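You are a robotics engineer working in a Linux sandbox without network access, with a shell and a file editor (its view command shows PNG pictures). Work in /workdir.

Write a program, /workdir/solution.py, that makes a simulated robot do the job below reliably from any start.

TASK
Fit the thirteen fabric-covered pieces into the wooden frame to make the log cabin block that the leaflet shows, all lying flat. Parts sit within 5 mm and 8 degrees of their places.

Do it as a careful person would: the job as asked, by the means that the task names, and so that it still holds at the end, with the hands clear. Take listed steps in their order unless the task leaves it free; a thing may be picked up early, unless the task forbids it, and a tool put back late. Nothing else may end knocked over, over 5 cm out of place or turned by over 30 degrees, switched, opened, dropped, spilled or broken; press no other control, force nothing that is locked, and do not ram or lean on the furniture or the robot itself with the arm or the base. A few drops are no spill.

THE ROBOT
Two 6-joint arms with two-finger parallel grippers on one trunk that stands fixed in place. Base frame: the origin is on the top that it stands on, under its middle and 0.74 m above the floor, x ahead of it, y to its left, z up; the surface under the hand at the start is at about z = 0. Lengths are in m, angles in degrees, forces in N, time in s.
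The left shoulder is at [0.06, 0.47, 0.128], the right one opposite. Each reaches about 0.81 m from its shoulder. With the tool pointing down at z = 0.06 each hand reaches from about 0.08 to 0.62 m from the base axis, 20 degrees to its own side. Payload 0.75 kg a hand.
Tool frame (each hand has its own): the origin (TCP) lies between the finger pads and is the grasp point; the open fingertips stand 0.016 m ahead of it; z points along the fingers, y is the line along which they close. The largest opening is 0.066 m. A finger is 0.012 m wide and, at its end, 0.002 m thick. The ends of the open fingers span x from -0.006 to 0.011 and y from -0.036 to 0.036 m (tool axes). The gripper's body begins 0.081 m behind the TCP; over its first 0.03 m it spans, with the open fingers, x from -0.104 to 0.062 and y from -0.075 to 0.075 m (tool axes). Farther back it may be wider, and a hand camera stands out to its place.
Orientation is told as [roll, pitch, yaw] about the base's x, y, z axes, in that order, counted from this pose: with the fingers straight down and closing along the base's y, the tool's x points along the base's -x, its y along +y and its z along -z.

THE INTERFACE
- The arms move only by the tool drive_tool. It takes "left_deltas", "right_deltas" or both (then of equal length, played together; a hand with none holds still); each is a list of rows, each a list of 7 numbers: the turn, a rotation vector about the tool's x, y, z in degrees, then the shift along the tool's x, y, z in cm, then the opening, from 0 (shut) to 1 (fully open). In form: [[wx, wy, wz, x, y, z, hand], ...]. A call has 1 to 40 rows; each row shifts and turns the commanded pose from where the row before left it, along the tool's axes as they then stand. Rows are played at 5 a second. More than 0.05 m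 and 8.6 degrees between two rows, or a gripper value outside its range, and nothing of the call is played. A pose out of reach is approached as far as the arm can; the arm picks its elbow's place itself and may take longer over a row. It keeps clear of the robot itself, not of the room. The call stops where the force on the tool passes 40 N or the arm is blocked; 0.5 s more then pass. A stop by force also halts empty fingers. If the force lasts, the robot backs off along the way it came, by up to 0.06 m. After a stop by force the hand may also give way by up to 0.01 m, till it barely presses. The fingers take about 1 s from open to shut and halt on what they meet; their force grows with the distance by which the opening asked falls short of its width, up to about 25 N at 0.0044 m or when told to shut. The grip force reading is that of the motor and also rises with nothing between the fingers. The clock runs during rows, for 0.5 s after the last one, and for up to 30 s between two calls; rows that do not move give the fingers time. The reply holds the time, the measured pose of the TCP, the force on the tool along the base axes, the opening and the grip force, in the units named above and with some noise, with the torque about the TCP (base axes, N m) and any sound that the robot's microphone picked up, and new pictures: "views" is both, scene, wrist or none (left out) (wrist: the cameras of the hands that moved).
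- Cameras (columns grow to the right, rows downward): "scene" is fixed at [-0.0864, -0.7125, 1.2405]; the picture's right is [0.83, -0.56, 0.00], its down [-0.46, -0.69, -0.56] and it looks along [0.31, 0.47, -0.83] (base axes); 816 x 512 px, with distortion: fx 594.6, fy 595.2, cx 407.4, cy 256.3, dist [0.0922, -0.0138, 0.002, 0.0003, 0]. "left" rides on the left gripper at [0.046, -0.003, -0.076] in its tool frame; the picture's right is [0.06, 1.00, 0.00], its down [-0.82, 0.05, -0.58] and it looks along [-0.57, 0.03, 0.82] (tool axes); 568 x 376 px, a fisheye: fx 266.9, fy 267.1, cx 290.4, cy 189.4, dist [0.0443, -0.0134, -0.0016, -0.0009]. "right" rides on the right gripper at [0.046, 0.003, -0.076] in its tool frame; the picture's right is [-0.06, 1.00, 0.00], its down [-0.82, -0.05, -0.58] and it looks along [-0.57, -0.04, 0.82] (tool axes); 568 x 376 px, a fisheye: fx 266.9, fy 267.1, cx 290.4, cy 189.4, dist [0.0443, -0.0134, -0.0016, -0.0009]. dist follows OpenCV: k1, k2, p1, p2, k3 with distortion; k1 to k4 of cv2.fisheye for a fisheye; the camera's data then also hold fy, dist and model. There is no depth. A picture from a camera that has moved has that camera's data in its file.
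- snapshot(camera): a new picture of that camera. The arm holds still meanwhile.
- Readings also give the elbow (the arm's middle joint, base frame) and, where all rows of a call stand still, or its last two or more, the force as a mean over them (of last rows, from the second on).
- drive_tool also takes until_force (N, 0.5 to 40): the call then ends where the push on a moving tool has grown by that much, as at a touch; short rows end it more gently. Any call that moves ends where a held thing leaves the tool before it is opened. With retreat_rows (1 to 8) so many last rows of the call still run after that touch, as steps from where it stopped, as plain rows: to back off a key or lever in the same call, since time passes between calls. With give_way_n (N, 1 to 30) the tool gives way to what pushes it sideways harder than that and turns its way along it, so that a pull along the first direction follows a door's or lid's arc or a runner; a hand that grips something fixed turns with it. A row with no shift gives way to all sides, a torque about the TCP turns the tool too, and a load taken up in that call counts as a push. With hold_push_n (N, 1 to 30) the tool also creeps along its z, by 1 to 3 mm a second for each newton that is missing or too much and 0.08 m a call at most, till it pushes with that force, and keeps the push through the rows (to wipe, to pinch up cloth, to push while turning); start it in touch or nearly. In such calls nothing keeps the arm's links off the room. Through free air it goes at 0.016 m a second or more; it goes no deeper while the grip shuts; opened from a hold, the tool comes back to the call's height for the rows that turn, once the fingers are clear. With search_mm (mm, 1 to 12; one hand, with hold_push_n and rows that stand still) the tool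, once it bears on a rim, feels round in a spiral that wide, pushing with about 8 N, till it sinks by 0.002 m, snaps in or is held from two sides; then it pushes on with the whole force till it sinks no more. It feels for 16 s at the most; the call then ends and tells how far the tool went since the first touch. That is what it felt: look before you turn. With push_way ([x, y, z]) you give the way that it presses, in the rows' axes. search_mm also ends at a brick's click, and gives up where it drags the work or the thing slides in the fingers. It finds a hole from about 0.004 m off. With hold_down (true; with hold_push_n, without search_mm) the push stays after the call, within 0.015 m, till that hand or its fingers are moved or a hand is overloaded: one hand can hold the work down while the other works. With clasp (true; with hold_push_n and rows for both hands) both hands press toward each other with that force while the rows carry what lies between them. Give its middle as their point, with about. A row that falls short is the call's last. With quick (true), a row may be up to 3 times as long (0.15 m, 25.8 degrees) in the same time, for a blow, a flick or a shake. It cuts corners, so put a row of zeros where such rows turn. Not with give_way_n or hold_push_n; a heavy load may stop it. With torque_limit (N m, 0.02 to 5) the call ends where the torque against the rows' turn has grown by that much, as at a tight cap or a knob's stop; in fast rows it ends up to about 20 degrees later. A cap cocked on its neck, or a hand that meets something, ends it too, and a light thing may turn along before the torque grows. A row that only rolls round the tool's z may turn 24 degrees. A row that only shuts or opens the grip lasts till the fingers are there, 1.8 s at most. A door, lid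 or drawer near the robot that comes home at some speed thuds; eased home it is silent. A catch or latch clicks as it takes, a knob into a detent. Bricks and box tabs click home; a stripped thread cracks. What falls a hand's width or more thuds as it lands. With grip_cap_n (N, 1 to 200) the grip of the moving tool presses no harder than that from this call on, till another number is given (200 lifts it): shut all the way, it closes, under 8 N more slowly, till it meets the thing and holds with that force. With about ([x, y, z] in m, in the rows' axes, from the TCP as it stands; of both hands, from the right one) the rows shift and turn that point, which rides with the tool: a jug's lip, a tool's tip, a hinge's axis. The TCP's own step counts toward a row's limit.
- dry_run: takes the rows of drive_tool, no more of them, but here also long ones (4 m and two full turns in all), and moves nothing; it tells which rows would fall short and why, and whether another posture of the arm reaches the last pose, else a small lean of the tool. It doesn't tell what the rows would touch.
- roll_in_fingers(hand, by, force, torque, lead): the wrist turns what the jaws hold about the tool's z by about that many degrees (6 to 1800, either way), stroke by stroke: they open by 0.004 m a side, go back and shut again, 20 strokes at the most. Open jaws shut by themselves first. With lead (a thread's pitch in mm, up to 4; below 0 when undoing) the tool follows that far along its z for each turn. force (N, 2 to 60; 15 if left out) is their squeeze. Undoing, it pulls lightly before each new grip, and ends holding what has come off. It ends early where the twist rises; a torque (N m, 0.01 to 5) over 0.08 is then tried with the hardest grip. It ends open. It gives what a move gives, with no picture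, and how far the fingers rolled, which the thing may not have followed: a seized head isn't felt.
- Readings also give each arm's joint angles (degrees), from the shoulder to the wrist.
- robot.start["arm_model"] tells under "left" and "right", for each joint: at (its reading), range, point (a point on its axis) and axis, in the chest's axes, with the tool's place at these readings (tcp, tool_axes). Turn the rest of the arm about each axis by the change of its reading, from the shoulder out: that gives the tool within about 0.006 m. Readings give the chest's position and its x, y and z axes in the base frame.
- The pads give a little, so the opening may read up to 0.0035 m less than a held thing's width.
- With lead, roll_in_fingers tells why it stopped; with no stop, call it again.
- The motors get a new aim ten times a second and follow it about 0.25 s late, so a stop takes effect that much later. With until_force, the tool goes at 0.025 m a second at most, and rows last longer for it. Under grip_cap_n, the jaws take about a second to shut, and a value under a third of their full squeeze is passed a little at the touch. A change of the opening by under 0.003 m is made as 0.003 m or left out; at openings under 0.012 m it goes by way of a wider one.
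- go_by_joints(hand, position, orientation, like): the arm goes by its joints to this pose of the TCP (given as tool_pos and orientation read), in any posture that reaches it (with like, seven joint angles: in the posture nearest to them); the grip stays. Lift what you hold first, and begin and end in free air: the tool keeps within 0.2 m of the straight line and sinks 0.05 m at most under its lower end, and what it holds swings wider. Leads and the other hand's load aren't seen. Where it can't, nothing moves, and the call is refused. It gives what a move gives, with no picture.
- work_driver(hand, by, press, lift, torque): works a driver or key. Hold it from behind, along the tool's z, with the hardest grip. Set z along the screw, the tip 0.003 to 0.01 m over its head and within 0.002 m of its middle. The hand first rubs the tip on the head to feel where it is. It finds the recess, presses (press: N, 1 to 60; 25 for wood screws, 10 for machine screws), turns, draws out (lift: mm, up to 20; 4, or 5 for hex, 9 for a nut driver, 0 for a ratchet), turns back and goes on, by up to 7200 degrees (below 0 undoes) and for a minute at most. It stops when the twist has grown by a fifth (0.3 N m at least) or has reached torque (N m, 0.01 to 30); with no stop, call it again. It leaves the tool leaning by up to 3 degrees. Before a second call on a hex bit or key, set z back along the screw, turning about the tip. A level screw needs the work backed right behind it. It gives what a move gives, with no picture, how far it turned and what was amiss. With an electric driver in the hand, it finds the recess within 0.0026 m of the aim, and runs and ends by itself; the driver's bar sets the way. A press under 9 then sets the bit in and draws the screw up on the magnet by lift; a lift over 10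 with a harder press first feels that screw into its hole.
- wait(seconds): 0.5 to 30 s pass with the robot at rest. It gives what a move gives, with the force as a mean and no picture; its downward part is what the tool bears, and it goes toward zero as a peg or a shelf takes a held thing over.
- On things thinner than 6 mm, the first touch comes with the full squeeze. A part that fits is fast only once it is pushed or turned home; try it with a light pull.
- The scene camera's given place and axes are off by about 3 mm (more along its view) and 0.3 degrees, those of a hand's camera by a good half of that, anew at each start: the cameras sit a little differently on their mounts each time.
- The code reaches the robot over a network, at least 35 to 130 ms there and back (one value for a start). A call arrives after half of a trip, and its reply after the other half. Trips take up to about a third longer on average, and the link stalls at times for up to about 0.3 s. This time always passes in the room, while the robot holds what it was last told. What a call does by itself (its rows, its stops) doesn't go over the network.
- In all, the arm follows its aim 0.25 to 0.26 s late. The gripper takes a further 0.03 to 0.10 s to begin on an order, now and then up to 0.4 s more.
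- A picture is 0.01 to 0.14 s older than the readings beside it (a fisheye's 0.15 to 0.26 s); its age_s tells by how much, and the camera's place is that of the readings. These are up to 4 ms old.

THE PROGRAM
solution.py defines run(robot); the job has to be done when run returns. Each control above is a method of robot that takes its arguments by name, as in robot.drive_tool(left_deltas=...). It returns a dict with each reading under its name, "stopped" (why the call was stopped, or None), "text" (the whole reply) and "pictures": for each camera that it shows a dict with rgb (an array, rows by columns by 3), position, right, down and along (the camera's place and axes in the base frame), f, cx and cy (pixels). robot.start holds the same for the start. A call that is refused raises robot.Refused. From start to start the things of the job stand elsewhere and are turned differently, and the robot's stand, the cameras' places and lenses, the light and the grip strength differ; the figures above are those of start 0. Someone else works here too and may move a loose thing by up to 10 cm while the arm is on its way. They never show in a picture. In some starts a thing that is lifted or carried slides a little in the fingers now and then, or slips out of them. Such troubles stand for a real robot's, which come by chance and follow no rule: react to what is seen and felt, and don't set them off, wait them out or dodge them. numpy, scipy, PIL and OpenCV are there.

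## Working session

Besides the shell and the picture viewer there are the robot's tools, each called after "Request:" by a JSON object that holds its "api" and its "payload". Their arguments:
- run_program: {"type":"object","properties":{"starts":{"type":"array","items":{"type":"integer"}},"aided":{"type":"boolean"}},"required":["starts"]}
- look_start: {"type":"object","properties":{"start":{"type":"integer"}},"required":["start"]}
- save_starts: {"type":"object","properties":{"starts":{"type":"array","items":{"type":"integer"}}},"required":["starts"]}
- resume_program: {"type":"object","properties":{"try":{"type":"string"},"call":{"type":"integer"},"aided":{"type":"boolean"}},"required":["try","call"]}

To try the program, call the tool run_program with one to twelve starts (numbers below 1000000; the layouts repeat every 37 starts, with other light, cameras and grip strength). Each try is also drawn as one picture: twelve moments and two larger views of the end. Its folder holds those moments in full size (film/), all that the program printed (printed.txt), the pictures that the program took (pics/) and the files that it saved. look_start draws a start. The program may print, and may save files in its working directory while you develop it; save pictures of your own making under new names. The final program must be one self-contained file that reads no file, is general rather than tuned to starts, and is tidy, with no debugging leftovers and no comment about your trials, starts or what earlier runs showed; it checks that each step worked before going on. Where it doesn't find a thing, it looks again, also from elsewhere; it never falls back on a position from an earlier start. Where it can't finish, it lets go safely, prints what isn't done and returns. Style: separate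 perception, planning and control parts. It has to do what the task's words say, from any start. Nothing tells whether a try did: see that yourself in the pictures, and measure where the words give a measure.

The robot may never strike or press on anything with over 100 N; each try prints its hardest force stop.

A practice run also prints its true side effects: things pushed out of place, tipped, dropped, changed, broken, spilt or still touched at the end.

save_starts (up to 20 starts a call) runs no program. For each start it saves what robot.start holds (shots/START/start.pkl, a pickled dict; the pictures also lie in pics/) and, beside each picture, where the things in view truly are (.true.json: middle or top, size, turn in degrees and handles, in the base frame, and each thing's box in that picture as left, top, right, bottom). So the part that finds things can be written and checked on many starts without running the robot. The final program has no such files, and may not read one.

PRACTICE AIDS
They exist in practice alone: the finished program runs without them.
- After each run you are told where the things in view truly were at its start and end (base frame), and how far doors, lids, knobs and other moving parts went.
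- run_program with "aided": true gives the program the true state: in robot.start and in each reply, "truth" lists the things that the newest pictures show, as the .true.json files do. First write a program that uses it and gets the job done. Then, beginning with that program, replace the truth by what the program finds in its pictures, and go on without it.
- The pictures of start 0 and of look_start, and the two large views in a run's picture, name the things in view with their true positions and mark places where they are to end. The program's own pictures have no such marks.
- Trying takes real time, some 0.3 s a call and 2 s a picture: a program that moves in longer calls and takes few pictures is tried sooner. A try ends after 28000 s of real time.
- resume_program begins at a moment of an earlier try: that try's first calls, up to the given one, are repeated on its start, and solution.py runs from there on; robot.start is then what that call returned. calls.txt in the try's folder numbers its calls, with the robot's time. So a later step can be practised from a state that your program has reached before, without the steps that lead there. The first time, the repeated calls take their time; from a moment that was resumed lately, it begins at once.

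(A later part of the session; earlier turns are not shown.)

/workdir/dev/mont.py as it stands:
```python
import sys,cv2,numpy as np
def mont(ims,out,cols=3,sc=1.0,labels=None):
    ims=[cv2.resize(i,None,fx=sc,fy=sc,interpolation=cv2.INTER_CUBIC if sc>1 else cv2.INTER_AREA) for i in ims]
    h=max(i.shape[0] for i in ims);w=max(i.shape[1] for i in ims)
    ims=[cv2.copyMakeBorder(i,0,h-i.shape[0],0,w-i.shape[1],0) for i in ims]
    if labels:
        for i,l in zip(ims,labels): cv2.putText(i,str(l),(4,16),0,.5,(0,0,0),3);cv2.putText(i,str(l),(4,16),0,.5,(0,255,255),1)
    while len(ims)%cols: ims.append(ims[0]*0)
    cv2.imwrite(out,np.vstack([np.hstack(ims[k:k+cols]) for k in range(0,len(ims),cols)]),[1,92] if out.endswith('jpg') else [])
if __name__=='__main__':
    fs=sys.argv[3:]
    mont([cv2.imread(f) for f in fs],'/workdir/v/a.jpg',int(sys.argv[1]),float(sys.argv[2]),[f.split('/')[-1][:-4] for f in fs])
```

```bash
cd /workdir; cat src/f_plan.py
```

```text
# ---------------------------------------------------------------------------
# Planning
# ---------------------------------------------------------------------------

GRIP_DEPTH = 7.5 * MM
TRAVEL_HEIGHT = 82 * MM
STRAIGHT_ELBOW = 11 * DEG
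SHOULDER_SWING = np.array([-66, 76.5]) * DEG
HANDOVER_COST = 1.8
LEANS = np.arange(-40, 41, 8) * DEG
FITTING_LEANS = LEANS[2:-2]
TOPPLING_ROLL = 46 * DEG


def surface_points(low, high, spacing=18 * MM):
    ticks = [np.linspace(a, b, int((b - a) / spacing) + 2) for a, b in zip(low, high)]
    points = np.array(list(itertools.product(*ticks)))
    return points[(np.isclose(points, low) | np.isclose(points, high)).any(1)]


# The hand in the tool's axes: as points, and as the balls (x, y, z, radius) that the robot keeps clear of its own arm.
PALM_POINTS = np.vstack([surface_points((-0.04, -0.075, -0.13), (0.065, 0.075, -0.08)),
                         surface_points((-0.115, -0.035, -0.17), (-0.04, 0.035, -0.08)),
                         surface_points((-0.045, -0.045, -0.24), (0.045, 0.045, -0.13))])
HAND_POINTS = np.vstack([surface_points((-0.006, -0.03, -0.02), (0.011, 0.03, 0.016)),
                         surface_points((-0.015, -0.06, -0.08), (0.03, 0.06, -0.04)), PALM_POINTS])
HAND_BALLS = np.array([(x, way * y, z, radius) for way in (1, -1) for x, y, z, radius in
                       ((5, 8, 11, 4), (0, 41, -35, 25), (-93, 24, -129, 16), (-2, 32, -90, 49))]) * MM


def grip_pose(piece_pose, lean=0.0, along=0.0, roll=0.0):
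    """The tool's pose for gripping a piece across its width. It may lean along the piece and roll about it."""
    depth = GRIP_DEPTH + 8 * MM * abs(np.sin(roll))
    tips = pose((along, 0, PIECE_HEIGHT / 2 - depth), turn(X * roll) @ turn(Y * lean) @ DOWN)
    return piece_pose @ tips @ pose(-Z * FINGERTIP)


def fingertips(opening):
    return np.array(list(itertools.product((-6 * MM, 6 * MM), (-opening / 2, opening / 2), (FINGERTIP,))))


def lifted(tool):
    return at_height(tool, max(TRAVEL_HEIGHT, tool[2, 3] + 35 * MM))


def load_points(piece, held):
    return transform(held, surface_points(-piece.box.size / 2, piece.box.size / 2))


def eased(count):
    return (1 - np.cos(np.linspace(0, np.pi, count + 1)[1:])) / 2


def line(start, end, fractions):
    step = difference(end, start)
    return [nudged(start, step * fraction) for fraction in fractions]


def slow_line(start, end, shift=1.5 * MM, angle=2 * DEG):
    step = difference(end, start)
    count = int(max(np.linalg.norm(step[:3]) / shift, np.linalg.norm(step[3:]) / angle)) + 1
    return line(start, end, np.arange(1, count + 1) / count)


def eased_line(start, end, shift=12 * MM):
    step = difference(end, start)
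    return line(start, end, eased(int(max(np.linalg.norm(step[:3]) / shift, np.linalg.norm(step[3:]) / (3.5 * DEG))) + 2))


def cheapest_first(options, first_cost, further_cost):
    """Yields the options of finite cost, the cheapest first. The further cost is worked out only where it matters."""
    queue = []
    for order, option in enumerate(sorted(options, key=first_cost)):
        while queue and queue[0][0] <= first_cost(option):
            yield heapq.heappop(queue)[2]
        cost = first_cost(option) + further_cost(option)
        if cost < np.inf:
            heapq.heappush(queue, (cost, order, option))
    yield from (option for _, _, option in sorted(queue))


class Reach:
    """Judges poses and lays out routes for one arm among the known obstacles."""

    def __init__(self, calibration, scene):
        self.calibration, self.kinematics, self.scene = calibration, calibration.kinematics, scene

    def clearance(self, tool, load=None):
        points = transform(tool, HAND_POINTS if load is None else np.vstack([HAND_POINTS, load]))
        return min(box.distance(points).min() for box in self.scene.obstacles)

    def own_clearance(self, joints):
        """The hand's distance from its own upper arm and from the arm's foot."""
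        tool, (_, shoulder, elbow, *_), _ = self.kinematics.chain(joints)
        body = np.vstack([np.c_[np.linspace(shoulder, elbow, 12), np.full(12, 0.04)], (shoulder[0] + 0.007, shoulder[1], 0.035, 0.11)])
        apart = np.linalg.norm(transform(tool, HAND_BALLS[:, :3])[:, None] - body[:, :3], axis=-1)
        return (apart - body[:, 3] - HAND_BALLS[:, 3:]).min()

    def cost(self, tool, load=None, margin=12 * MM):
        """How awkward a pose is; infinite where it is out of reach or too near something."""
        clearance, palm = self.clearance(tool, load), transform(tool, PALM_POINTS)[:, 2].min()
        joints = self.calibration.joints(tool) if clearance >= margin and palm > 28 * MM else None
        if joints is None:
            return np.inf
        low, high = np.vstack([SHOULDER_SWING, self.kinematics.limits[1:] + np.array([3, -3]) * DEG]).T
        room, bend, own = np.minimum(joints - low, high - joints).min(), joints[2] - STRAIGHT_ELBOW, self.own_clearance(joints)
        if bend < 15 * DEG or room < DEG or own < 4 * MM:
            return np.inf
        return float(4 * ramp(bend, 55 * DEG, 15 * DEG) ** 2 + ramp(room, 5 * DEG, DEG) + 2 * ramp(own, 25 * MM, 4 * MM)
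                     + ramp(clearance, 35 * MM, 12 * MM) + ramp(palm, 45 * MM, 28 * MM) + 0.5 * ramp(abs(joints[5]), 130 * DEG, 175 * DEG))

    def visit_cost(self, tools, load=None):
        """The cost of coming down from the travel height through these poses."""
        worst = 0.0
        for tool in [*tools, lifted(tools[0])]:
            worst = max(worst, self.cost(tool, load) if worst < np.inf else worst)
        return worst

    def first_viewpoint(self, tool):
        """A pose from which to look at what lies at a grip: back along the tool's axis, or else straight above."""
        back = shifted(tool, tool[:3, 2] * (lifted(tool) - tool)[2, 3] / tool[2, 2])
        return back if self.cost(back) < self.cost(lifted(tool)) + 1.5 else lifted(tool)

    def second_viewpoint(self, first, piece):
        """A pose beside the first from which the piece's height and its nearer end show."""
        sideways, backward = unit(first[:3, 1] * (1, 1, 0)), unit(first[:3, 0] * (1, 1, 0))
        best = max(0.0, piece.length / 2 - 40 * MM)
        options = [(shifted(first, sideways * side + backward * back + Z * 15 * MM), (best - back) / 0.05 + (40 * MM - abs(side)) / 0.03)
                   for side in np.array([40, -40, 20, -20, 0]) * MM for back in (best, best / 2, 0, -30 * MM) if side or back]
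        return min(options, key=lambda option: 0.5 * self.cost(option[0]) + option[1])[0]

    def arc(self, start, end, inward, upward):
        """Poses along a swing about the shoulder that bulges inward and upward by so much."""
        shoulder, sign = self.kinematics.points[0], self.kinematics.sign
        places = np.array([start[:3, 3], end[:3, 3]]) - shoulder
        radius, heading = np.hypot(places[:, 0], places[:, 1]), np.arctan2(places[:, 1], places[:, 0])
        roll = [self.kinematics.wrist_roll(tool) for tool in (start, end)]
        yaw = yaw_of(start) + np.array([0, sign * (roll[1] - roll[0]) + heading[1] - heading[0]])
        leans = [turn_vector(turn(-Z * angle) @ tool[:3, :3] @ DOWN @ turn(Z * np.pi)) for angle, tool in zip(yaw, (start, end))]
        length = np.linalg.norm([np.ptp(radius), np.ptp(heading) * radius.max(), np.ptp(places[:, 2])]) + abs(inward) + upward
        count = int(max(length / (22 * MM), (np.ptp(yaw) + np.linalg.norm(leans[1] - leans[0])) / (4.5 * DEG))) + 3
        poses = []
        for fraction in eased(count):
            mix, bulge = np.array([1 - fraction, fraction]), np.sin(np.pi * fraction)
            place = turn(Z * (mix @ heading)) @ X * (mix @ radius - inward * bulge) + Z * (mix @ places[:, 2] + upward * bulge)
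            poses.append(pose(shoulder + place, turn(Z * (mix @ yaw)) @ turn(mix @ leans) @ turn(Z * np.pi) @ DOWN))
        return poses

    def routes(self, start, end, load=None):
        """Clear routes between two poses, the most direct first."""
        margin = min(12 * MM, self.clearance(start, load) - MM, self.clearance(end, load) - MM)
        for upward, inward in itertools.product((0, 0.08), (0, 0.03, 0.06, -0.05, 0.1, 0.15, -0.1, 0.2)):
            poses = self.arc(start, end, inward, upward)
            leaving = [tool for tool in poses[:-1:2] if np.linalg.norm((tool - start)[:3, 3]) > 20 * MM]
            if all(self.cost(tool, load, margin) < np.inf for tool in leaving):
                yield poses


def insertion_poses(scene, piece):
    """The held piece's poses from above its slot until it is level inside it.

    One end dips in, short of its wall, is pushed against that wall, and keeps
    pushing while the other end comes down. Between walls on all sides, a corner dips.
    """
    slot, (rim_ahead, rim_behind, outer_rim, inner_rim) = scene.slot(piece), scene.rims(piece)
    enclosed = inner_rim > FRAME_FLOOR + MM
    dip, spare, back = (4.2 + 0.5 * piece.cells) * MM, (2.5 + 0.3 * piece.cells) * MM, -(3.5 + 0.4 * piece.cells) * MM
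    pitch = np.arcsin(max(0.0, rim_behind - rim_ahead + dip + spare) / piece.length)
    roll = np.arcsin((dip + spare) / CELL) * enclosed
    corner = np.array([piece.length, CELL, -PIECE_HEIGHT]) / 2

    def posed(along, outward, height, tilt):
        place = transform(slot, corner + (along, outward, 0))
        axes = slot[:3, :3] @ turn(np.array([-roll, pitch, 0]) * tilt)
        return pose(np.r_[place[:2], height], axes) @ pose(-corner)

    push = np.array([2.5, 3.5]) * MM
    outward = push if enclosed else (0.8 * back, 0.8 * back)
    return [posed(back, back, FRAME_FLOOR + PIECE_HEIGHT + 6 * MM, 1),
            posed(back, back, rim_ahead - dip, 1),
            posed(push[0], outward[0], rim_ahead - dip, 1),
            posed(push[1], outward[1], min(rim_ahead, rim_behind, outer_rim) - 6.5 * MM, 0)]


def seating_poses(scene, piece, level, held):
    """The tool's poses with the level piece against the outer wall, and then as deep as floor and fingertips allow."""
    place = transform(scene.slot(piece), (0.5 * MM, 2.5 * MM, 0))
    home = pose(place, level[:3, :3]) @ inverse(held)
    tips = transform(home, fingertips(0))[:, 2].min()
    return shifted(home, Z * (level[2, 3] - place[2])), shifted(home, Z * max(MM, max(scene.rims(piece)[2:]) + MM - tips))


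@dataclass
class Grip:
    """How an arm takes a piece, and whether it carries it straight to its slot or puts it down for another grip.

    The tool may lean along the piece, grip it off its middle (by a share of its
    length), roll about it, and twist it round on the table as the fingers shut.
    """

    side: str
    quarters: int
    lean: float
    along: float = 0.0
    twist: float = 0.0
    roll: float = 0.0
    direct: bool = False

    @property
    def awkwardness(self):
        return (self.lean / (20 * DEG)) ** 2 + (self.along / 0.18) ** 2 + abs(self.twist) / (16 * DEG) + abs(self.roll) / (4 * DEG)

    @property
    def span(self):
        """The least opening that fits round the piece."""
        return CELL / np.cos(self.twist) + 20 * MM * abs(np.tan(self.twist)) + 8 * MM * abs(np.sin(self.roll))

    def gripped(self, piece, where):
        """The pose of a piece that lies there once the fingers have shut on it."""
        square = where if abs(roll_of(where)) > 6 * DEG else without_roll(where)
        return square @ flat_pose(self.along * piece.length, 0, 0, self.twist) @ pose(-X * self.along * piece.length)

    def tool(self, piece, where):
        return grip_pose(self.gripped(piece, where), self.lean, self.along * piece.length, self.roll)

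    def room(self, piece, where, neighbours):
        """The room for the fingertips beside the piece, and for the piece where it is twisted to."""
        points = transform(self.tool(piece, where), fingertips(self.span))
        if self.twist:
            points = np.vstack([points, load_points(piece, self.gripped(piece, where))])
        return min(box.distance(points).min() for box in neighbours if box.material != "wood")

    def opening(self, piece, where, neighbours):
        return min(FULL_OPENING, self.span + np.clip(2 * (self.room(piece, where, neighbours) - 3 * MM), 6 * MM, 11 * MM))


def placings(scene, reach, piece, held):
    """The cost and the quarter turns of each way in which the held piece can go into its slot."""
    poses, load = insertion_poses(scene, piece), load_points(piece, held)
    costs = [(reach.visit_cost([turned_about(poses[step], quarters) @ inverse(held) for step in (0, 3)], load), quarters)
             for quarters in piece.turns]
    return sorted(option for option in costs if option[0] < np.inf)


def placing_cost(scene, reaches, piece, grip):
    if abs(grip.lean) > FITTING_LEANS[-1] or abs(grip.along) > 0.25 or grip.twist or grip.roll:
        return np.inf
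    return min(placings(scene, reaches[grip.side], piece, inverse(grip.tool(piece, np.eye(4)))), default=[np.inf])[0]


def grip_costs(scene, reaches, piece):
    """The cost of getting the piece into its slot from each plain grip, straight or after a regrip; the best first."""
    rated = []
    for side in reaches:
        grips = [Grip(side, 0, lean) for lean in LEANS]
        costs = np.array([grip.awkwardness + placing_cost(scene, reaches, piece, grip) for grip in grips])
        rated += [(min(cost, grip.awkwardness + HANDOVER_COST + costs.min()), grip) for cost, grip in zip(costs, grips)]
    return sorted(rated, key=lambda option: option[0])


def plan_grips(scene, reaches, piece):
    """Yields the ways to take a piece, the best first."""
    neighbours, where = scene.neighbours(piece), piece.pose
    handover = HANDOVER_COST * (1 + piece.handovers) + min(grip_costs(scene, reaches, piece)[0][0], 10)

    def further_cost(grip):
        turned = turned_about(where, grip.quarters)
        cost = reaches[grip.side].visit_cost([grip.tool(piece, turned)])
        if cost == np.inf:
            return cost
        placing = np.inf if piece.on_side else placing_cost(scene, reaches, piece, grip)
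        grip.direct = placing < handover
        hides_tilt = piece.cells < 3 and grip.lean > 10 * DEG
        return cost + min(placing, handover) + hides_tilt + 7 * ramp(grip.room(piece, turned, neighbours), 11 * MM, 2 * MM) ** 2

    offsets = (0.0, -0.2, 0.2, -0.33, 0.33) if piece.cells > 2 else (0.0,)
    twists, rolls = np.array([0, -20, 20, -40, 40]) * DEG * (piece.cells > 1), np.array([0, -12, 12, -24, 24]) * DEG
    choices = itertools.product(reaches, piece.turns, LEANS, offsets, set(twists), rolls)
    return cheapest_first(itertools.starmap(Grip, choices), lambda grip: grip.awkwardness, further_cost)


def free_places(scene, piece):
    """The poses in which a piece would lie clear on the frame's floor, the mat or a board."""
    top, (floor, *others) = scene.top, scene.neighbours(piece) + scene.obstacles
    room, inside = np.min([box.ground_distance(top.points) for box in others], 0), floor.ground_distance(top.points) < 0
    outside = top.table() * ~inside * (room > 12 * MM)
    grounds = ((inside * (room > 3 * MM), FRAME_FLOOR, 1, 0.99), (outside * top.materials["mat"], 0.0, 2, 0.92),
               (outside * top.materials["wood"], BOARD_HEIGHT, 2, 0.92))
    size, places = (piece.length + 12 * MM, CELL + (100 if piece.on_side else 26) * MM), []
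    for (ground, height, step, share), angle in itertools.product(grounds, np.arange(0, 180, 30) * DEG):
        spots = transform(scene.frame, np.array(list(itertools.product(*[range(-28, 29, step)] * 2, [0]))) * CELL / 2)
        yaw = yaw_of(scene.frame) + angle
        free = top.at(top.mean(ground.astype(np.float32), yaw, (0, 0), size), spots) > share
        places += [flat_pose(x, y, height + PIECE_HEIGHT / 2, yaw + half) for x, y, _ in spots[free] for half in (0, np.pi)]
    return places


def resting_places(scene, reaches, side, piece, held):
    """Yields poses in which an arm can put a piece down for a better grip, the best first.

    A piece that is on its side is best put down on an edge, rolled so far that it topples flat.
    """
    load, takers = load_points(piece, held), grip_costs(scene, reaches, piece)

    def rolled(place, roll):
        rise = (PIECE_HEIGHT * abs(np.sin(roll)) + CELL * np.cos(roll) - PIECE_HEIGHT) / 2 + MM
        return place @ pose(Z * rise, turn(X * roll))

    def first_cost(place):
        return 10 * np.linalg.norm((place - scene.frame)[:2, 3]) - 8 * abs(roll_of(place))

    def further_cost(place):
        put, take = reaches[side].visit_cost([place @ inverse(held)], load), 6.0
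        for (cost, grip), quarters in itertools.product(takers, piece.turns):
            if cost < take and put < np.inf and not piece.on_side:
                take = min(take, cost + reaches[grip.side].visit_cost([grip.tool(piece, turned_about(place, quarters))]))
        return put + take

    places = sorted(free_places(scene, piece), key=first_cost)[:1500]
    if piece.on_side:
        places = [rolled(place, way * TOPPLING_ROLL) for place in places for way in (1, -1, 0)]
    return cheapest_first(places, first_cost, further_cost)


def pressing_poses(scene, reaches, piece):
    """The arms and poses for pressing a piece's higher end home with shut fingers, the best first."""
    slot, (_, ahead, behind) = scene.slot(piece), scene.misfit(piece, piece.pose)
    spot = slot @ pose(X * (piece.length - CELL) / 2 * np.clip((ahead - behind) / (3 * MM), -1, 1))
    grips = itertools.starmap(Grip, itertools.product(reaches, range(4), FITTING_LEANS))
    options = [(grip.side, grip.tool(piece, turned_about(spot, grip.quarters)), abs(grip.lean) / (8 * DEG)) for grip in grips]
    return [option[:2] for option in cheapest_first(options, lambda option: option[2], lambda option: reaches[option[0]].visit_cost([option[1]]))]


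# For two rounds of looking: the left tool's x, y and z, and its pitch and yaw in degrees. The right arm mirrors them.
VIEWPOINTS = (((0.33, 0.13, 0.22, 0, 0), (0.21, 0.10, 0.24, 0, 0), (0.15, 0.21, 0.24, 26, 0),
               (0.22, 0.32, 0.24, 0, 0), (0.43, 0.31, 0.24, 0, 0), (0.31, 0.48, 0.24, 0, 0)),
              ((0.39, 0.09, 0.19, 0, 0), (0.27, 0.08, 0.19, 0, 0), (0.16, 0.12, 0.2, 10, 0), (0.13, 0.24, 0.2, 15, -30),
               (0.27, 0.27, 0.19, 0, 0), (0.46, 0.35, 0.19, 0, 0), (0.42, 0.52, 0.19, 0, 0), (0.28, 0.55, 0.2, 15, 0)))
PARKING = VIEWPOINTS[0][-1]


def viewpoint(sign, x, y, z, pitch, yaw):
    return pose((x, sign * y, z), turn(Z * sign * yaw * DEG) @ turn(Y * pitch * DEG) @ DOWN)


def block_viewpoints(scene, sign):
    """Poses above the frame's half on one arm's side."""
    x, y = scene.frame[:2, 3]
    return [viewpoint(sign, x + ahead, sign * y + 0.04, 0.11, 0, 0) for ahead in (-0.05, 0.03)]
```

```bash
cd /workdir; cat src/g_arm.py
```

```text
# ---------------------------------------------------------------------------
# Control: one arm
# ---------------------------------------------------------------------------

class Trouble(Exception):
    """A step could not be made or did not work."""


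class Friction:
    """Learns how far each joint trails its command: a sag, plus friction against the way it last moved."""

    def __init__(self):
        self.state = np.array([[0, 0.2], [0.4, 0.7], [0, 0.55], [0, 0.2], [0, 0.25], [0, 0.25]]) * DEG
        self.covariance = np.tile(np.diag([0.4 * DEG, 0.12 * DEG]) ** 2, (6, 1, 1))

    def lag(self, way):
        return self.state[:, 0] + self.state[:, 1] * way

    def learn(self, way, lag, travel):
        self.covariance += np.diag([0.02 * DEG + min(0.01 * travel, 0.2 * DEG), 0.01 * DEG]) ** 2
        slope = np.c_[np.ones(6), way]
        spread = np.einsum("jab,jb->ja", self.covariance, slope)
        noise = 0.05 * DEG + min(0.01 * travel, 0.15 * DEG)
        gain = spread / ((spread * slope).sum(1, keepdims=True) + noise ** 2)
        self.state += gain * (lag - self.lag(way))[:, None]
        self.covariance -= gain[:, :, None] * spread[:, None, :]


class Arm:
    def __init__(self, robot, side, scene):
        self.robot, self.side = robot, side
        self.kinematics = Kinematics(robot.start, side)
        self.aim = tool_reading(robot.start, side)
        self.calibration = Calibration(self.kinematics, inverse(self.aim) @ View(robot.start["pictures"][side]).pose)
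        self.reach = Reach(self.calibration, scene)
        self.friction = Friction()
        self.way = np.zeros(6)
        self.opening = FULL_OPENING
        self.mat = self.held = None
        self.read(robot.start)

    def read(self, reply):
        self.reading = tool_reading(reply, self.side)
        joints = np.array(reply[self.side + "_joint angles"])[Kinematics.JOINTS] * DEG
        solved = self.kinematics.solve(self.reading, joints)
        self.joints = joints if solved is None else solved
        self.gap = reply[self.side + "_finger_gap"]

    @property
    def tool(self):
        return self.calibration.tool(self.joints)

    @property
    def grips(self):
        return self.opening == 0 and self.gap > 15 * MM

    def develop(self, picture):
        """The view of a picture just taken; it also refines the calibration."""
        view = View(picture)
        view.pose = self.tool @ self.calibration.mount
        located = locate_on_grid(view)
        view.on_grid = located is not None and self.calibration.update(self.joints, *located)
        view.pose = self.tool @ self.calibration.mount
        view.mask_fingers(self.calibration.mount, self.gap)
        mat = mat_colour(view.rgb) if view.on_grid or self.mat is None else None
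        self.mat = self.mat if mat is None else mat
        view.materials = material_maps(view.rgb, self.mat)
        return view

    def look(self):
        return self.develop(self.robot.snapshot(camera=self.side)["pictures"][self.side])

    def joints_toward(self, tool, near):
        """The joint readings for a pose, drawn toward the shoulder as far as it lies out of reach."""
        inward = unit((self.kinematics.points[0] - tool[:3, 3]) * (1, 1, 0))
        for shift in np.arange(0, 50, 2) * MM:
            joints = self.calibration.joints(shifted(tool, inward * shift), near)
            if joints is not None and joints[2] > STRAIGHT_ELBOW + 9 * DEG:
                return joints
        raise Trouble("it is out of reach")

    def rows(self, path, longest=1):
        """Rows that lead the joints through these true poses in spite of their lag, the last aim, and the joints' ways."""
        rows, aim, way, joints, anchor = [], self.aim, self.way, self.joints, self.joints
        for tool in path:
            joints = self.joints_toward(tool, joints)
            moves = np.abs(joints - anchor) > 0.04 * DEG
            way, anchor = np.where(moves, np.sign(joints - anchor), way), np.where(moves, joints, anchor)
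            aimed = np.clip(joints + self.friction.lag(way), *(self.kinematics.limits + np.array([1, -1]) * DEG).T)
            if np.abs(aimed - joints).max() > 5 * DEG:
                raise Trouble("a joint is at its end")
            target = self.kinematics.forward(aimed)
            step = difference(target, aim)
            parts = int(max(np.linalg.norm(step[:3]) / (48 * MM), np.linalg.norm(step[3:]) / (8.3 * DEG)) / longest) + 1
            for target in line(aim, target, np.arange(1, parts + 1) / parts):
                local = inverse(aim) @ target
                rows.append([*(turn_vector(local[:3, :3]) / DEG).tolist(), *(local[:3, 3] * 100).tolist(),
                             float(self.opening / FULL_OPENING)])
                aim = target
        return rows, aim, way

    def can_follow(self, path, onward=(), opening=None):
        """Asks the robot whether it would meet itself or fall short on this path, and onward with that opening."""
        try:
            rows = self.rows(path[::-1][::len(path) // 20 + 1][::-1] + list(onward), longest=10)[0]
            for row in rows[-len(onward):] if opening else ():
                row[6] = float(opening / FULL_OPENING)
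            return "short" not in self.robot.dry_run(**{self.side + "_deltas": rows})["text"]
        except (Trouble, self.robot.Refused):
            return False

    def play(self, rows):
        for first in range(0, len(rows), 40):
            reply = self.robot.drive_tool(**{self.side + "_deltas": rows[first:first + 40]})
            self.read(reply)
            if reply["stopped"] or "short" in reply["text"] or "out of reach" in reply["text"]:
                self.aim, self.way = self.reading, np.zeros(6)
                raise Trouble(reply["stopped"] or "fell short")

    def still_rows(self, count):
        return [[0.0] * 6 + [float(self.opening / FULL_OPENING)]] * count

    def follow(self, path, rest=1, touching=False):
        before = self.joints
        rows, self.aim, self.way = self.rows(path)
        self.play(rows + self.still_rows(rest))
        aimed = self.kinematics.solve(self.aim, self.joints)
        if aimed is not None and not touching:
            self.friction.learn(self.way, aimed - self.joints, np.abs(self.joints - before).max())

    def move(self, tool, rest=1, touching=False):
        self.follow(eased_line(self.tool, tool), rest, touching)

    def rise(self):
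        if self.tool[2, 3] < TRAVEL_HEIGHT - 8 * MM:
            self.move(at_height(self.tool, TRAVEL_HEIGHT))

    def travel(self, tool, load=None, onward=(), opening=None):
        """Goes there if there is a clear route from which the poses onward can be reached too; returns whether it did."""
        self.rise()
        for path in itertools.islice(self.reach.routes(self.tool, tool, load), 4):
            if self.can_follow(path, onward, opening):
                self.follow(path)
                return True
        return False

    def settle(self, tool, shift=MM, angle=0.5 * DEG, tries=3):
        """Corrects the pose in free air until it is that near."""
        for _ in range(tries):
            miss = difference(tool, self.tool)
            if np.linalg.norm(miss[:3] * (1, 1, 0.7)) < shift and np.linalg.norm(miss[3:] * (0.7, 0.7, 1)) < angle:
                return
            self.follow(line(self.tool, tool, (0.3, 0.6, 0.85, 1)), rest=0)

    def slide(self, start, end, way=Z, within=1.2 * MM, most=3 * MM):
        """Moves slowly while touching; then, till it is within so much of the end along that way, aims beyond it."""
        self.follow(slow_line(start, end), rest=0, touching=True)
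        trim = 0.0
        for _ in range(4):
            miss = (end - self.tool)[:3, 3] @ way
            if abs(miss) < within or abs(trim) >= most:
                return
            trim = np.clip(trim + 0.6 * miss, -most, most)
            self.follow([shifted(end, way * trim)], rest=0, touching=True)

    def set_opening(self, opening):
        self.opening = opening
        self.play(self.still_rows(1))
```

```bash
cd /workdir; cat src/h_job.py; cat dev/ed.py dev/build.py dev/dump.py dev/t28.py dev/wrap.py; ps aux | grep python | head
```

```text
# ---------------------------------------------------------------------------
# Control: the job
# ---------------------------------------------------------------------------

# The fingers read less than the first opening on a piece that is on its side, and more than the second on one askew.
SIDE_GRIP, SQUARE_GRIP = 21 * MM, 24.1 * MM


def note(*args, **kw):
    pass


class Job:
    def __init__(self, robot):
        self.scene = Scene()
        self.arms = {side: Arm(robot, side, self.scene) for side in ("left", "right")}
        self.reaches = {side: arm.reach for side, arm in self.arms.items()}
        self.arms_agree, self.in_work = False, None
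        for side, arm in self.arms.items():
            arm.develop(robot.start["pictures"][side])

    def park(self, arm):
        goal = viewpoint(arm.kinematics.sign, *PARKING)
        if np.linalg.norm(goal[:3, 3] - arm.tool[:3, 3]) > 0.05 and not arm.travel(goal):
            raise Trouble("no clear way to park an arm")

    def use(self, side):
        """The arm on that side, with the other one out of its way."""
        self.park(self.arms["right" if side == "left" else "left"])
        return self.arms[side]

    def match_origins(self, views):
        """Makes both arms count the grid's cells from the same one, by the frame that both see."""
        left, right = (find_frame(views[side], frame_boxes()) for side in ("left", "right"))
        self.arms_agree = left is not None and right is not None
        if self.arms_agree:
            self.scene.base = flattened(self.arms["left"].calibration.base)
            shift = np.round((left - right)[:3, 3] / GRID_PITCH) * GRID_PITCH
            self.arms["right"].calibration.shift_origin(shift)
            for view in views["right"]:
                view.pose = shifted(view.pose, shift)

    def survey(self):
        """Looks over the table, and again from elsewhere if something is missing."""
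        views = {side: [] for side in self.arms}
        for viewpoints in VIEWPOINTS:
            for side in self.arms:
                arm = self.use(side)
                arm.opening = FULL_OPENING
                views[side] += [arm.look() for spot in viewpoints if arm.travel(viewpoint(arm.kinematics.sign, *spot))]
            if not self.arms_agree:
                self.match_origins(views)
            if self.arms_agree and self.scene.take_stock(views["left"] + views["right"]):
                break
        note("survey", scene=self.scene)

    def examine(self, piece, views, any_way_up=False):
        """Measures a piece where it should lie, and forgets that place if it isn't there."""
        scene = self.scene
        if np.linalg.norm(piece.pose[:2, 3] - scene.frame[:2, 3]) < FRAME_INNER * 0.7:
            scene.track_frame(views, [piece.box.placed(piece.pose)])
        fit, cover = scene.measure(piece, views, any_way_up)
        note("piece", views=views, fit=fit, boxes=[piece.box], guess=piece.pose, others=scene.neighbours(piece), cover=cover)
        if not is_convincing(fit, cover):
            piece.forget()
            raise Trouble("it is not where it was expected")
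        piece.pose = fit.pose

    def approach(self, piece):
        """Brings the best arm above the piece, measures the piece from two sides and notes its print."""
        for grip in itertools.islice(plan_grips(self.scene, self.reaches, piece), 25):
            arm, expected = self.use(grip.side), turned_about(piece.pose, grip.quarters)
            tool = grip.tool(piece, expected)
            above = arm.reach.first_viewpoint(tool)
            arm.opening = FULL_OPENING
            opening = grip.opening(piece, expected, self.scene.neighbours(piece))
            if arm.travel(arm.reach.second_viewpoint(above, piece), None, [above, lifted(tool), tool], opening):
                note("plan", piece=str(piece), grip=grip)
                views = [arm.look()]
                arm.move(above)
                views.append(arm.look())
                piece.pose, piece.marks = expected, None
                self.examine(piece, views, any_way_up=True)
                piece.pose = piece.turned_like(piece.pose, expected)
                piece.marks = pattern_marks(views[1], piece.box.placed(piece.pose))
                return arm, grip
        piece.forget()
        raise Trouble("no arm reaches it")

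    def look_at_hand(self, arm, piece, over_frame=False):
        """Measures how the piece sits in the fingers, and where the frame is."""
        view, scene = arm.look(), self.scene
        tracked = not over_frame or scene.track_frame([view], [piece.box.placed(arm.tool @ arm.held)])
        fit = fit_held(view, piece, arm.tool @ arm.held, scene.neighbours(piece))
        note("held", views=[view], fit=fit, boxes=[piece.box], guess=arm.tool @ arm.held, tool=arm.tool, others=scene.neighbours(piece))
        if not arm.grips or fit.quality < 0.4:
            raise Trouble("it does not sit in the fingers as it should")
        arm.held = without_roll(inverse(arm.tool) @ fit.pose, -Z)
        return tracked

    def pick(self, arm, piece, grip):
        tool, neighbours = grip.tool(piece, piece.pose), self.scene.neighbours(piece)
        opening = grip.opening(piece, piece.pose, neighbours)
        tips = transform(tool, fingertips(opening + MM))
        tool = shifted(tool, Z * np.clip(top_height(self.scene.block(self.scene.frame), tips) + MM - tips[:, 2].min(), 0, 4 * MM))
        if arm.reach.visit_cost([tool]) == np.inf:
            raise Trouble("it needs another grip")
        arm.opening, near = opening, shifted(tool, Z * 18 * MM)
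        arm.follow(eased_line(arm.tool, lifted(tool)) + eased_line(lifted(tool), near), rest=0)
        arm.settle(near, 1.5 * MM, DEG)
        arm.move(tool, rest=0)
        arm.settle(tool, 1.5 * MM, DEG, 2)
        arm.set_opening(0)
        if arm.gap > SQUARE_GRIP:
            arm.play(arm.still_rows(3))
        note("shut", gap=arm.gap, miss=difference(arm.tool, tool))
        if not arm.grips or arm.gap > CELL + 7 * MM:
            raise Trouble("the fingers did not shut on its sides")
        piece.pose = grip.gripped(piece, piece.pose)
        held = inverse(arm.tool) @ piece.pose
        along = unit(held[:3, 0] * (1, 0, 1))
        arm.held = pose(held[:3, 3] * (1, 0, 1), np.column_stack([along, Y, np.cross(along, Y)]))
        arm.move(lifted(tool))
        if arm.gap > SQUARE_GRIP:
            raise Trouble("it sits askew in the fingers")
        if piece.on_side != (arm.gap < SIDE_GRIP):
            piece.on_side, piece.marks = not piece.on_side, None
        self.look_at_hand(arm, piece)

    def let_go(self, arm, piece):
        arm.set_opening(max(arm.gap + 5 * MM, CELL + 6 * MM))
        if arm.held is not None:
            piece.pose, arm.held = without_roll(arm.tool @ arm.held), None
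            if piece.on_side:
                piece.on_side = False
                arm.move(arm.tool @ pose(-Z * 25 * MM), rest=0)
        arm.rise()

    def put_down(self, arm, piece, places=()):
        """Puts the held piece at the first of these places that the arm reaches, or else back where it was."""
        for place in itertools.chain(itertools.islice(places, 25), [piece.pose]):
            tool = place @ inverse(arm.held)
            if arm.travel(lifted(tool), load_points(piece, arm.held), [tool]):
                arm.move(shifted(tool, Z * 22 * MM), rest=0)
                arm.settle(shifted(tool, Z * 22 * MM), 2 * MM, DEG, 2)
                arm.move(shifted(tool, Z * 4 * MM), rest=0)
                arm.slide(shifted(tool, Z * 4 * MM), tool)
                note("put down", miss=difference(arm.tool, tool), at=np.round(place[:3, 3] / MM))
                return self.let_go(arm, piece)
        raise Trouble("there is no place to put it down")

    def hand_over(self, arm, piece):
        """Puts the held piece down where either arm can get a better grip on it."""
        piece.handovers += 1
        self.put_down(arm, piece, resting_places(self.scene, self.reaches, arm.side, piece, arm.held))

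    def try_insertion(self, arm, piece, quarters):
        """Works the held piece into its slot; backs out again and returns False if it doesn't go in."""
        scene = self.scene

        def tools():
            return [turned_about(step, quarters) @ inverse(arm.held) for step in insertion_poses(scene, piece)]

        arm.move(tools()[0])
        self.look_at_hand(arm, piece, over_frame=True)
        above, dipped, pushed, level = tools()
        arm.settle(above, tries=5)
        note("step", k="above", end=above, arm=arm, piece=piece)
        arm.follow(slow_line(above, dipped), rest=0)
        arm.settle(dipped, 1.5 * MM, DEG, 4)
        note("step", k="dipped", end=dipped, arm=arm, piece=piece)
        if arm.tool[2, 3] < dipped[2, 3] + 2.5 * MM:
            beside, home = seating_poses(scene, piece, level @ arm.held, arm.held)
            arm.slide(dipped, pushed, most=2 * MM)
            note("step", k="pushed", end=pushed, arm=arm, piece=piece)
            arm.slide(pushed, level)
            note("step", k="level", end=level, arm=arm, piece=piece)
            arm.slide(level, beside, scene.slot(piece)[:3, 1], within=3.5 * MM, most=4 * MM)
            note("step", k="beside", end=beside, arm=arm, piece=piece)
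            arm.slide(beside, home, most=6 * MM)
            note("step", k="home", end=home, arm=arm, piece=piece)
            arm.play(arm.still_rows(1))
            self.look_at_hand(arm, piece, over_frame=True)
            note("inside", misfit=np.round(np.array(scene.misfit(piece, arm.tool @ arm.held)) / MM, 1), rims=scene.rims(piece))
            if scene.is_inside(piece, arm.tool @ arm.held):
                return True
        arm.follow(slow_line(arm.tool, at_height(arm.tool, above[2, 3] + 3 * MM), 2.5 * MM), touching=True)
        self.look_at_hand(arm, piece, over_frame=True)
        return False

    def insert(self, arm, piece):
        """Puts the held piece into its slot if it can; returns whether it did."""
        scene = self.scene
        depth = PIECE_HEIGHT / 2 - transform(inverse(arm.held), Z * FINGERTIP)[2]
        if piece.on_side or not 3 * MM < depth < 12 * MM:
            return False
        for _, quarters in placings(scene, arm.reach, piece, arm.held):
            steps = [turned_about(step, quarters) @ inverse(arm.held) for step in insertion_poses(scene, piece)]
            if arm.travel(at_height(steps[0], TRAVEL_HEIGHT + 10 * MM), load_points(piece, arm.held), steps[1::2]):
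                if not self.look_at_hand(arm, piece, over_frame=True):
                    self.put_down(arm, piece)
                    piece.pose = None
                    raise Trouble("the frame is not where it was")
                if not any(self.try_insertion(arm, piece, quarters) for _ in range(3)):
                    return False
                self.let_go(arm, piece)
                piece.pose = turned_about(scene.slot(piece), quarters)
                self.inspect(arm, piece)
                return True
        return False

    def inspect(self, arm, piece):
        arm.set_opening(FULL_OPENING)
        views = [arm.look()]
        if arm.travel(arm.reach.second_viewpoint(arm.tool, piece)):
            views.append(arm.look())
        self.examine(piece, views)

    def press_home(self, piece):
        for side, tool in pressing_poses(self.scene, self.reaches, piece)[:8]:
            arm = self.use(side)
            if arm.travel(at_height(tool, TRAVEL_HEIGHT), onward=[tool]):
                arm.set_opening(0)
                above = shifted(tool, Z * 24 * MM)
                arm.move(above)
                arm.settle(above, 1.5 * MM, DEG)
                arm.follow(slow_line(above, tool), touching=True)
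                note("pressed", miss=difference(arm.tool, tool))
                arm.move(at_height(tool, TRAVEL_HEIGHT))
                piece.pose = piece.turned_like(self.scene.slot(piece), piece.pose)
                return self.inspect(arm, piece)

    def attempt(self, piece):
        scene = self.scene
        if piece.pose is None:
            self.survey()
        if piece.pose is None:
            raise Trouble("it was not found")
        arm, grip = self.approach(piece)
        if not scene.is_seated(piece):
            self.pick(arm, piece, grip)
            if not (grip.direct and self.insert(arm, piece)):
                return self.hand_over(arm, piece)
        if scene.is_inside(piece, piece.pose) and max(scene.misfit(piece, piece.pose)[1:]) > SEATED:
            self.press_home(piece)
        note("result", piece=str(piece), misfit=np.round(np.array(scene.misfit(piece, piece.pose)) / MM, 1))
        piece.fitted = scene.is_seated(piece)

    def free_hands(self):
        """Puts down what is held, opens the hands and lifts them."""
        piece = self.in_work
        for arm in self.arms.values():
            if arm.held is not None:
                arm.play(arm.still_rows(4))
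                if arm.grips:
                    arm.rise()
                    self.hand_over(arm, piece)
                else:
                    piece.pose = arm.held = None
            if arm.opening == 0:
                self.let_go(arm, piece)
            arm.rise()

    def fit(self, piece):
        """Fits one piece, recovering from what goes wrong; returns whether it is in."""
        self.in_work = piece
        for _ in range(12):
            try:
                self.free_hands()
                self.attempt(piece)
            except Trouble as trouble:
                print(f"Trying again with the {piece}: {trouble}.")
                note("trouble", piece=str(piece), why=str(trouble))
            if piece.fitted:
                return True
        return False

    def check_block(self):
        """Looks over the finished block, and takes every piece that seems out of place for a loose one."""
        scene, views = self.scene, []
        for side in self.arms:
            arm = self.use(side)
            views += [arm.look() for spot in block_viewpoints(scene, arm.kinematics.sign) if arm.travel(spot)]
        if not scene.track_frame(views):
            self.survey()
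        for piece in scene.pieces:
            piece.pose, piece.fitted = scene.slot(piece), False
            fit, cover = scene.measure(piece, best_views(views, piece.pose, 3))
            note("check", piece=str(piece), q=round(fit.quality, 2), cover=round(cover, 2), misfit=np.round(np.array(scene.misfit(piece, fit.pose)) / MM, 1))
            piece.fitted = is_convincing(fit, cover) and max(scene.misfit(piece, fit.pose)) < SEATED + MM

    def build(self):
        """Fits the pieces in the leaflet's order, and goes over those again that the check finds amiss."""
        for round_ in range(3):
            if not all(self.fit(piece) for piece in self.scene.loose):
                return
            if round_ < 2:
                self.check_block()
            if not self.scene.loose:
                return

    def finish(self):
        self.free_hands()
        for arm in self.arms.values():
            self.park(arm)


def run(robot):
    job = Job(robot)
    for step in (job.build, job.finish):
        try:
            step()
        except Trouble as trouble:
            print(f"Could not go on: {trouble}.")
    if job.scene.loose:
        print("Not fitted:", ", ".join(map(str, job.scene.loose)))
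def sub(f,a,b):
    f='/workdir/src/'+dict(a='a_geom',b='b_cam',c='c_colour',d='d_block',e='e_model',f='f_plan',g='g_arm',h='h_job')[f]+'.py'
    s=open(f).read();assert s.count(a)==1,(f,s.count(a),a);open(f,'w').write(s.replace(a,b))
def between(f,a,b,new):
    f='/workdir/src/'+dict(a='a_geom',b='b_cam',c='c_colour',d='d_block',e='e_model',f='f_plan',g='g_arm',h='h_job')[f]+'.py'
    s=open(f).read();assert s.count(a)==1,(f,a);i=s.index(a);j=s.index(b,i+1) if b else len(s);open(f,'w').write(s[:i]+new+s[j:])
import glob
open('/workdir/dev/sol.py','w').write(''.join(open(f).read() for f in sorted(glob.glob('/workdir/src/[a-z]_*.py'))).rstrip()+'\n')
"""dump.py version run... : replays runs and stores the inputs of all fits, with the truth."""
import sys,rec,pickle,importlib.util,cv2,numpy as np,os
spec=importlib.util.spec_from_file_location('old','/workdir/v/sol_%s.py'%sys.argv[1]);old=importlib.util.module_from_spec(spec);sys.modules['old']=old;spec.loader.exec_module(old)
dev=old.Arm.develop
def develop(self,p):
    v=dev(self,p);v.meta=dict(mat=self.mat,mount=self.calibration.mount,gap=self.gap,side=self.side,base=self.calibration.base,truth=getattr(r,'truth',None),n=r.n)
    v.pic={**p,'rgb':cv2.imencode('.png',v.rgb)[1]};return v
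old.Arm.develop=develop
B=lambda b:(b.pose,b.size,b.material,b.marks)
for run in sys.argv[2:]:
    r=rec.Replay(run);out=[];why=[]
    def note(tag,**k):
        if 'views' in k:
            out.append(dict(tag=tag,n=r.n,views=[(v.pic,v.pose,v.meta,v.on_grid) for v in k['views']],boxes=[B(b) for b in k['boxes']],others=[B(b) for b in k['others']],guess=k['guess'],pose=k['fit'].pose,q=k['fit'].quality,tool=k.get('tool')))
        if tag=='trouble':
            why.append(k['why'])
            if why.count('no arm reaches it')>0 or why.count(k['why'])>3: raise rec.End()
    old.note=note;old.print=lambda *a:None
    try: old.run(r)
    except rec.End as e: print(run,r.n,e,flush=True)
    os.makedirs('/workdir/v/dump',exist_ok=True);pickle.dump(out,open('/workdir/v/dump/%s.pkl'%run,'wb'))
from viz import *
import glob
def load(run): return pickle.load(open('/workdir/v/dump/%s.pkl'%run,'rb'))
def view(e):
    pic,p,m,g=e;v=View({**pic,'rgb':cv2.imdecode(pic['rgb'],1)});v.pose=p;v.mask_fingers(m['mount'],m['gap']);v.materials=material_maps(v.rgb,m['mat']);v.meta=m;v.on_grid=g;return v
def boxes(L): return [Box(*b) for b in L]
if __name__=='__main__':
    for f in sorted(glob.glob('/workdir/v/dump/*')):
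        run=f.split('/')[-1][:-4];D=load(run)
        print(run,' '.join('%d:%s%d:%.2f(%.0f)'%(e['n'],e['boxes'][0][2][:2],round(e['boxes'][0][1][0]/CELL),e['q'],roll_of(e['pose'])/DEG) for e in D if e['tag']=='piece'))
"""Practice wrapper: runs sol.run with logging."""
import traceback,time,types,os
import rec
from viz import *
import sol
def fmt(d): return '[%4.1f %4.1f %4.1f|%5.2f %5.2f %5.2f]'%(*d[:3]/MM,*d[3:]/DEG)
def hook(robot,out='.',pictures=True,stream=None):
    log=stream or open(out+'/notes.txt','w')
    def note(tag,**k):
        s='%d t%.0f %s'%(robot.n,robot.last['clock'],tag)
        if tag=='candidate': s+=' %s %s h%.2f q%.2f c%.2f'%(k['piece'],np.round(k['fit'].pose[:3,3]*1000),k['height'],k['fit'].quality,k['cover'])
        elif tag=='survey': s+=' missing %s'%[str(p) for p in k['scene'].loose if p.pose is None]
        elif tag.startswith('find'): s+=' q%.2f %s %.1f'%(k['fit'].quality,np.round(k['fit'].pose[:2,3]*1000),yaw_of(k['fit'].pose)/DEG)
        elif tag=='plan': g=k['grip'];s+=' %s %s direct %d lean %.0f along %.2f twist %.0f roll %.0f'%(k['piece'],g.side,g.direct,g.lean/DEG,g.along,g.twist/DEG,g.roll/DEG)
        elif 'fit' in k:
            f=k['fit'];A=np.kron(np.eye(2),k['guess'][:3,:3]);s+=' q%.2f n%d g%s '%(f.quality,f.support,''.join('%d'%v.on_grid for v in k['views']))+fmt(A.T@difference(f.pose,k['guess']))
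            if 'cover' in k: s+=' c%.2f'%k['cover']
            if 'tool' in k: h=inverse(k['tool'])@f.pose;s+=' hand '+fmt(np.r_[h[:3,3],turn_vector(h[:3,:3]@DOWN)])
            if pictures: cv2.imwrite(out+'/n%03d_%s.jpg'%(robot.n,tag),np.hstack([draw(v,k['boxes'],f.pose,k.get('others',())) for v in k['views']]))
        elif tag=='step':
            arm=k['arm'];ax=arm.reach.scene.slot(k['piece'])[:3,:3];A=np.kron(np.eye(2),ax)
            s+=' %s %s F%s'%(k['k'],fmt(A.T@difference(arm.tool@arm.held,k['end']@arm.held)),np.round(ax.T@robot.last[arm.side+'_force']))
        else: s+=' '+' '.join(fmt(v) if n=='miss' else '%s=%s'%(n,v) for n,v in k.items())
        print(s,file=log,flush=True)
    sol.note=note
def run(robot):
    robot=rec.Rec(robot);hook(robot)
    sol.print=lambda *a:print(*a,file=open('said.txt','a'))
    try: sol.run(robot)
    except Exception: traceback.print_exc(file=open('said.txt','a'));raise
agent     5646  0.0  0.0   4320  2704 ?        S    17:28   0:00 grep python
```

```bash
cd /workdir/dev; cat t30.py; cat viz.py; cat sumr.py; cat rec.py; ls ../v/dump; ls /workdir /workdir/* -d
```

```text
from t28 import *
import sys,time
for f in sorted(glob.glob('/workdir/v/dump/*')):
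    run=f.split('/')[-1][:-4];out=[]
    for e in load(run):
        if e['tag']=='piece' and e['boxes'][0][3] is None and e['q']<.9:
            V=[view(v) for v in e['views']];b=e['boxes'][0];p=Piece(b[2],round(b[1][0]/CELL),None);O=boxes(e['others'])
            tr=[t for t in V[-1].meta['truth'] or [] if 'fabric' in t['name'] and 'centre' in t]
            t=min(tr,key=lambda t:np.linalg.norm(np.array(t['centre'])-e['pose'][:3,3])) if tr else {}
            t0=time.time();f,s=fit_any_way_up(V,p,e['guess'],O)
            print(run[4:],e['n'],p,'true tilt',t.get('tilt'),'q%.2f->%.2f side %d roll %.0f cover %.2f %.1fs'%(e['q'],f.quality,s,roll_of(f.pose)/DEG,coverage(V,replace(p,on_side=s),f.pose,O),time.time()-t0),flush=True)
from sol import *
from mont import mont
import pickle
np.set_printoptions(suppress=True,linewidth=200,precision=2)
PAL=dict(blue=(255,80,0),purple=(200,0,140),pink=(200,120,255),red=(0,0,255),teal=(220,220,0),yellow=(0,230,255),wood=(110,150,180),mat=(40,90,40),white=(255,255,255),rail=(20,50,130))
def classes(m): return np.clip(sum(m[k][...,None]*np.array(c) for k,c in PAL.items()),0,255).astype(np.uint8)
def dots(im,uv,col,sc=1,r=1):
    for p in uv: cv2.circle(im,tuple(np.round(((p+.5)*sc-.5)*8).astype(int).tolist()),int(r*8),col,-1,cv2.LINE_AA,3)
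def draw(view,boxes,where,others=(),sc=2,im=None,col=(0,255,0)):
    if im is None: im=cv2.resize(view.rgb[...,::-1],None,fx=sc,fy=sc,interpolation=cv2.INTER_CUBIC)
    o=Outline(view,boxes,where,others,3*MM);dots(im,o.pixels,col,sc,1);return im
def crop(im,uv,r):
    im=cv2.copyMakeBorder(im,r,r,r,r,0);u,v=np.clip(np.round(uv).astype(int),0,[im.shape[1]-2*r,im.shape[0]-2*r]);return im[v:v+2*r,u:u+2*r].copy()
import sys,glob,re,itertools
for d in sorted(glob.glob('/workdir/runs/%s*'%sys.argv[1])):
    try: L=open(d+'/notes.txt').read().splitlines()
    except FileNotFoundError: continue
    ev=[]
    for l in L:
        w=l.split()
        if w[2]=='trouble': ev.append((re.sub(r'-cell piece| piece=|why=','',' '+' '.join(w[3:]))[:90],w[0]))
        elif w[2]=='result':
            m=[float(x) for x in re.findall(r'-?\d+\.\d*',l.split('misfit')[1])]
            ev.append((w[3][6:8]+w[4][0]+('' if max(m)<3 else '!%s'%m),w[0]))
        elif w[2] in('put','pressed','survey'): ev.append((w[2],w[0]))
        elif w[2]=='inside':
            m=[float(x) for x in re.findall(r'-?\d+\.\d*',l.split('misfit')[1].split('rims')[0])];ev.append(('i' if m[0]<3 and max(m[1:])<12 else 'i%s'%[round(x) for x in m],w[0]))
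    out=[]
    for k,g in itertools.groupby(ev,key=lambda e:e[0]):
        g=list(g);out.append(k+('x%d'%len(g) if len(g)>1 else '')+('@'+g[0][1] if len(k)>8 else ''))
    print(d.split('/')[-1],L[-1].split()[1],' '.join(out));print()
"""Recording proxy and offline replay."""
import pickle,numpy as np,cv2,zlib
def pack(r):
    r=dict(r)
    if r.get('pictures'):
        r['pictures']={k:{**p,'rgb':cv2.imencode('.png',np.ascontiguousarray(p['rgb']))[1]} for k,p in r['pictures'].items()}
    return r
def unpack(r):
    r=dict(r)
    if r.get('pictures'):
        r['pictures']={k:{**p,'rgb':cv2.imdecode(p['rgb'],1)} for k,p in r['pictures'].items()}
    return r
class Rec:
    def __init__(s,robot):
        s.robot=robot;s.start=robot.start;s.Refused=robot.Refused;s.f=open('log.pkl','wb');pickle.dump(('start',{},pack(s.start)),s.f);s.n=0;s.last=s.start
    def __getattr__(s,name):
        def call(**kw):
            s.n+=1
            try: r=getattr(s.robot,name)(**kw)
            except s.Refused as e:
                pickle.dump((name,kw,str(e)),s.f);s.f.flush();raise
            pickle.dump((name,kw,pack(r)),s.f);s.f.flush()
            if 'clock' in r: s.last=r
            if r.get('truth'): s.truth=r['truth']
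            return r
        return call
def calls(run):
    with open(f'/workdir/runs/{run}/log.pkl','rb') as f:
        while True:
            try: yield pickle.load(f)
            except EOFError: return
class End(BaseException): pass
class Replay:
    class Refused(Exception): pass
    def __init__(s,run):
        s.it=calls(run);s.start=unpack(next(s.it)[2]);s.n=0;s.last=s.start
    def __getattr__(s,name):
        def call(**kw):
            s.n+=1
            try: n,k,r=next(s.it)
            except StopIteration: raise End('log ends')
            if n!=name: raise End(f'diverged at {s.n}: {name} vs {n}')
            if isinstance(r,str): raise s.Refused(r)
            if 'clock' in r: s.last=r
            if r.get('truth'): s.truth=r['truth']
            return unpack(r)
        return call
012_start37.pkl
012_start39.pkl
012_start42.pkl
012_start43.pkl
012_start50.pkl
012_start56.pkl
012_start62.pkl
012_start67.pkl
012_start72.pkl
014_start37.pkl
014_start42.pkl
014_start43.pkl
014_start59.pkl
014_start62.pkl
/workdir
/workdir/dev
/workdir/pics
/workdir/runs
/workdir/shots
/workdir/solution.py
/workdir/src
/workdir/start0
/workdir/v
```

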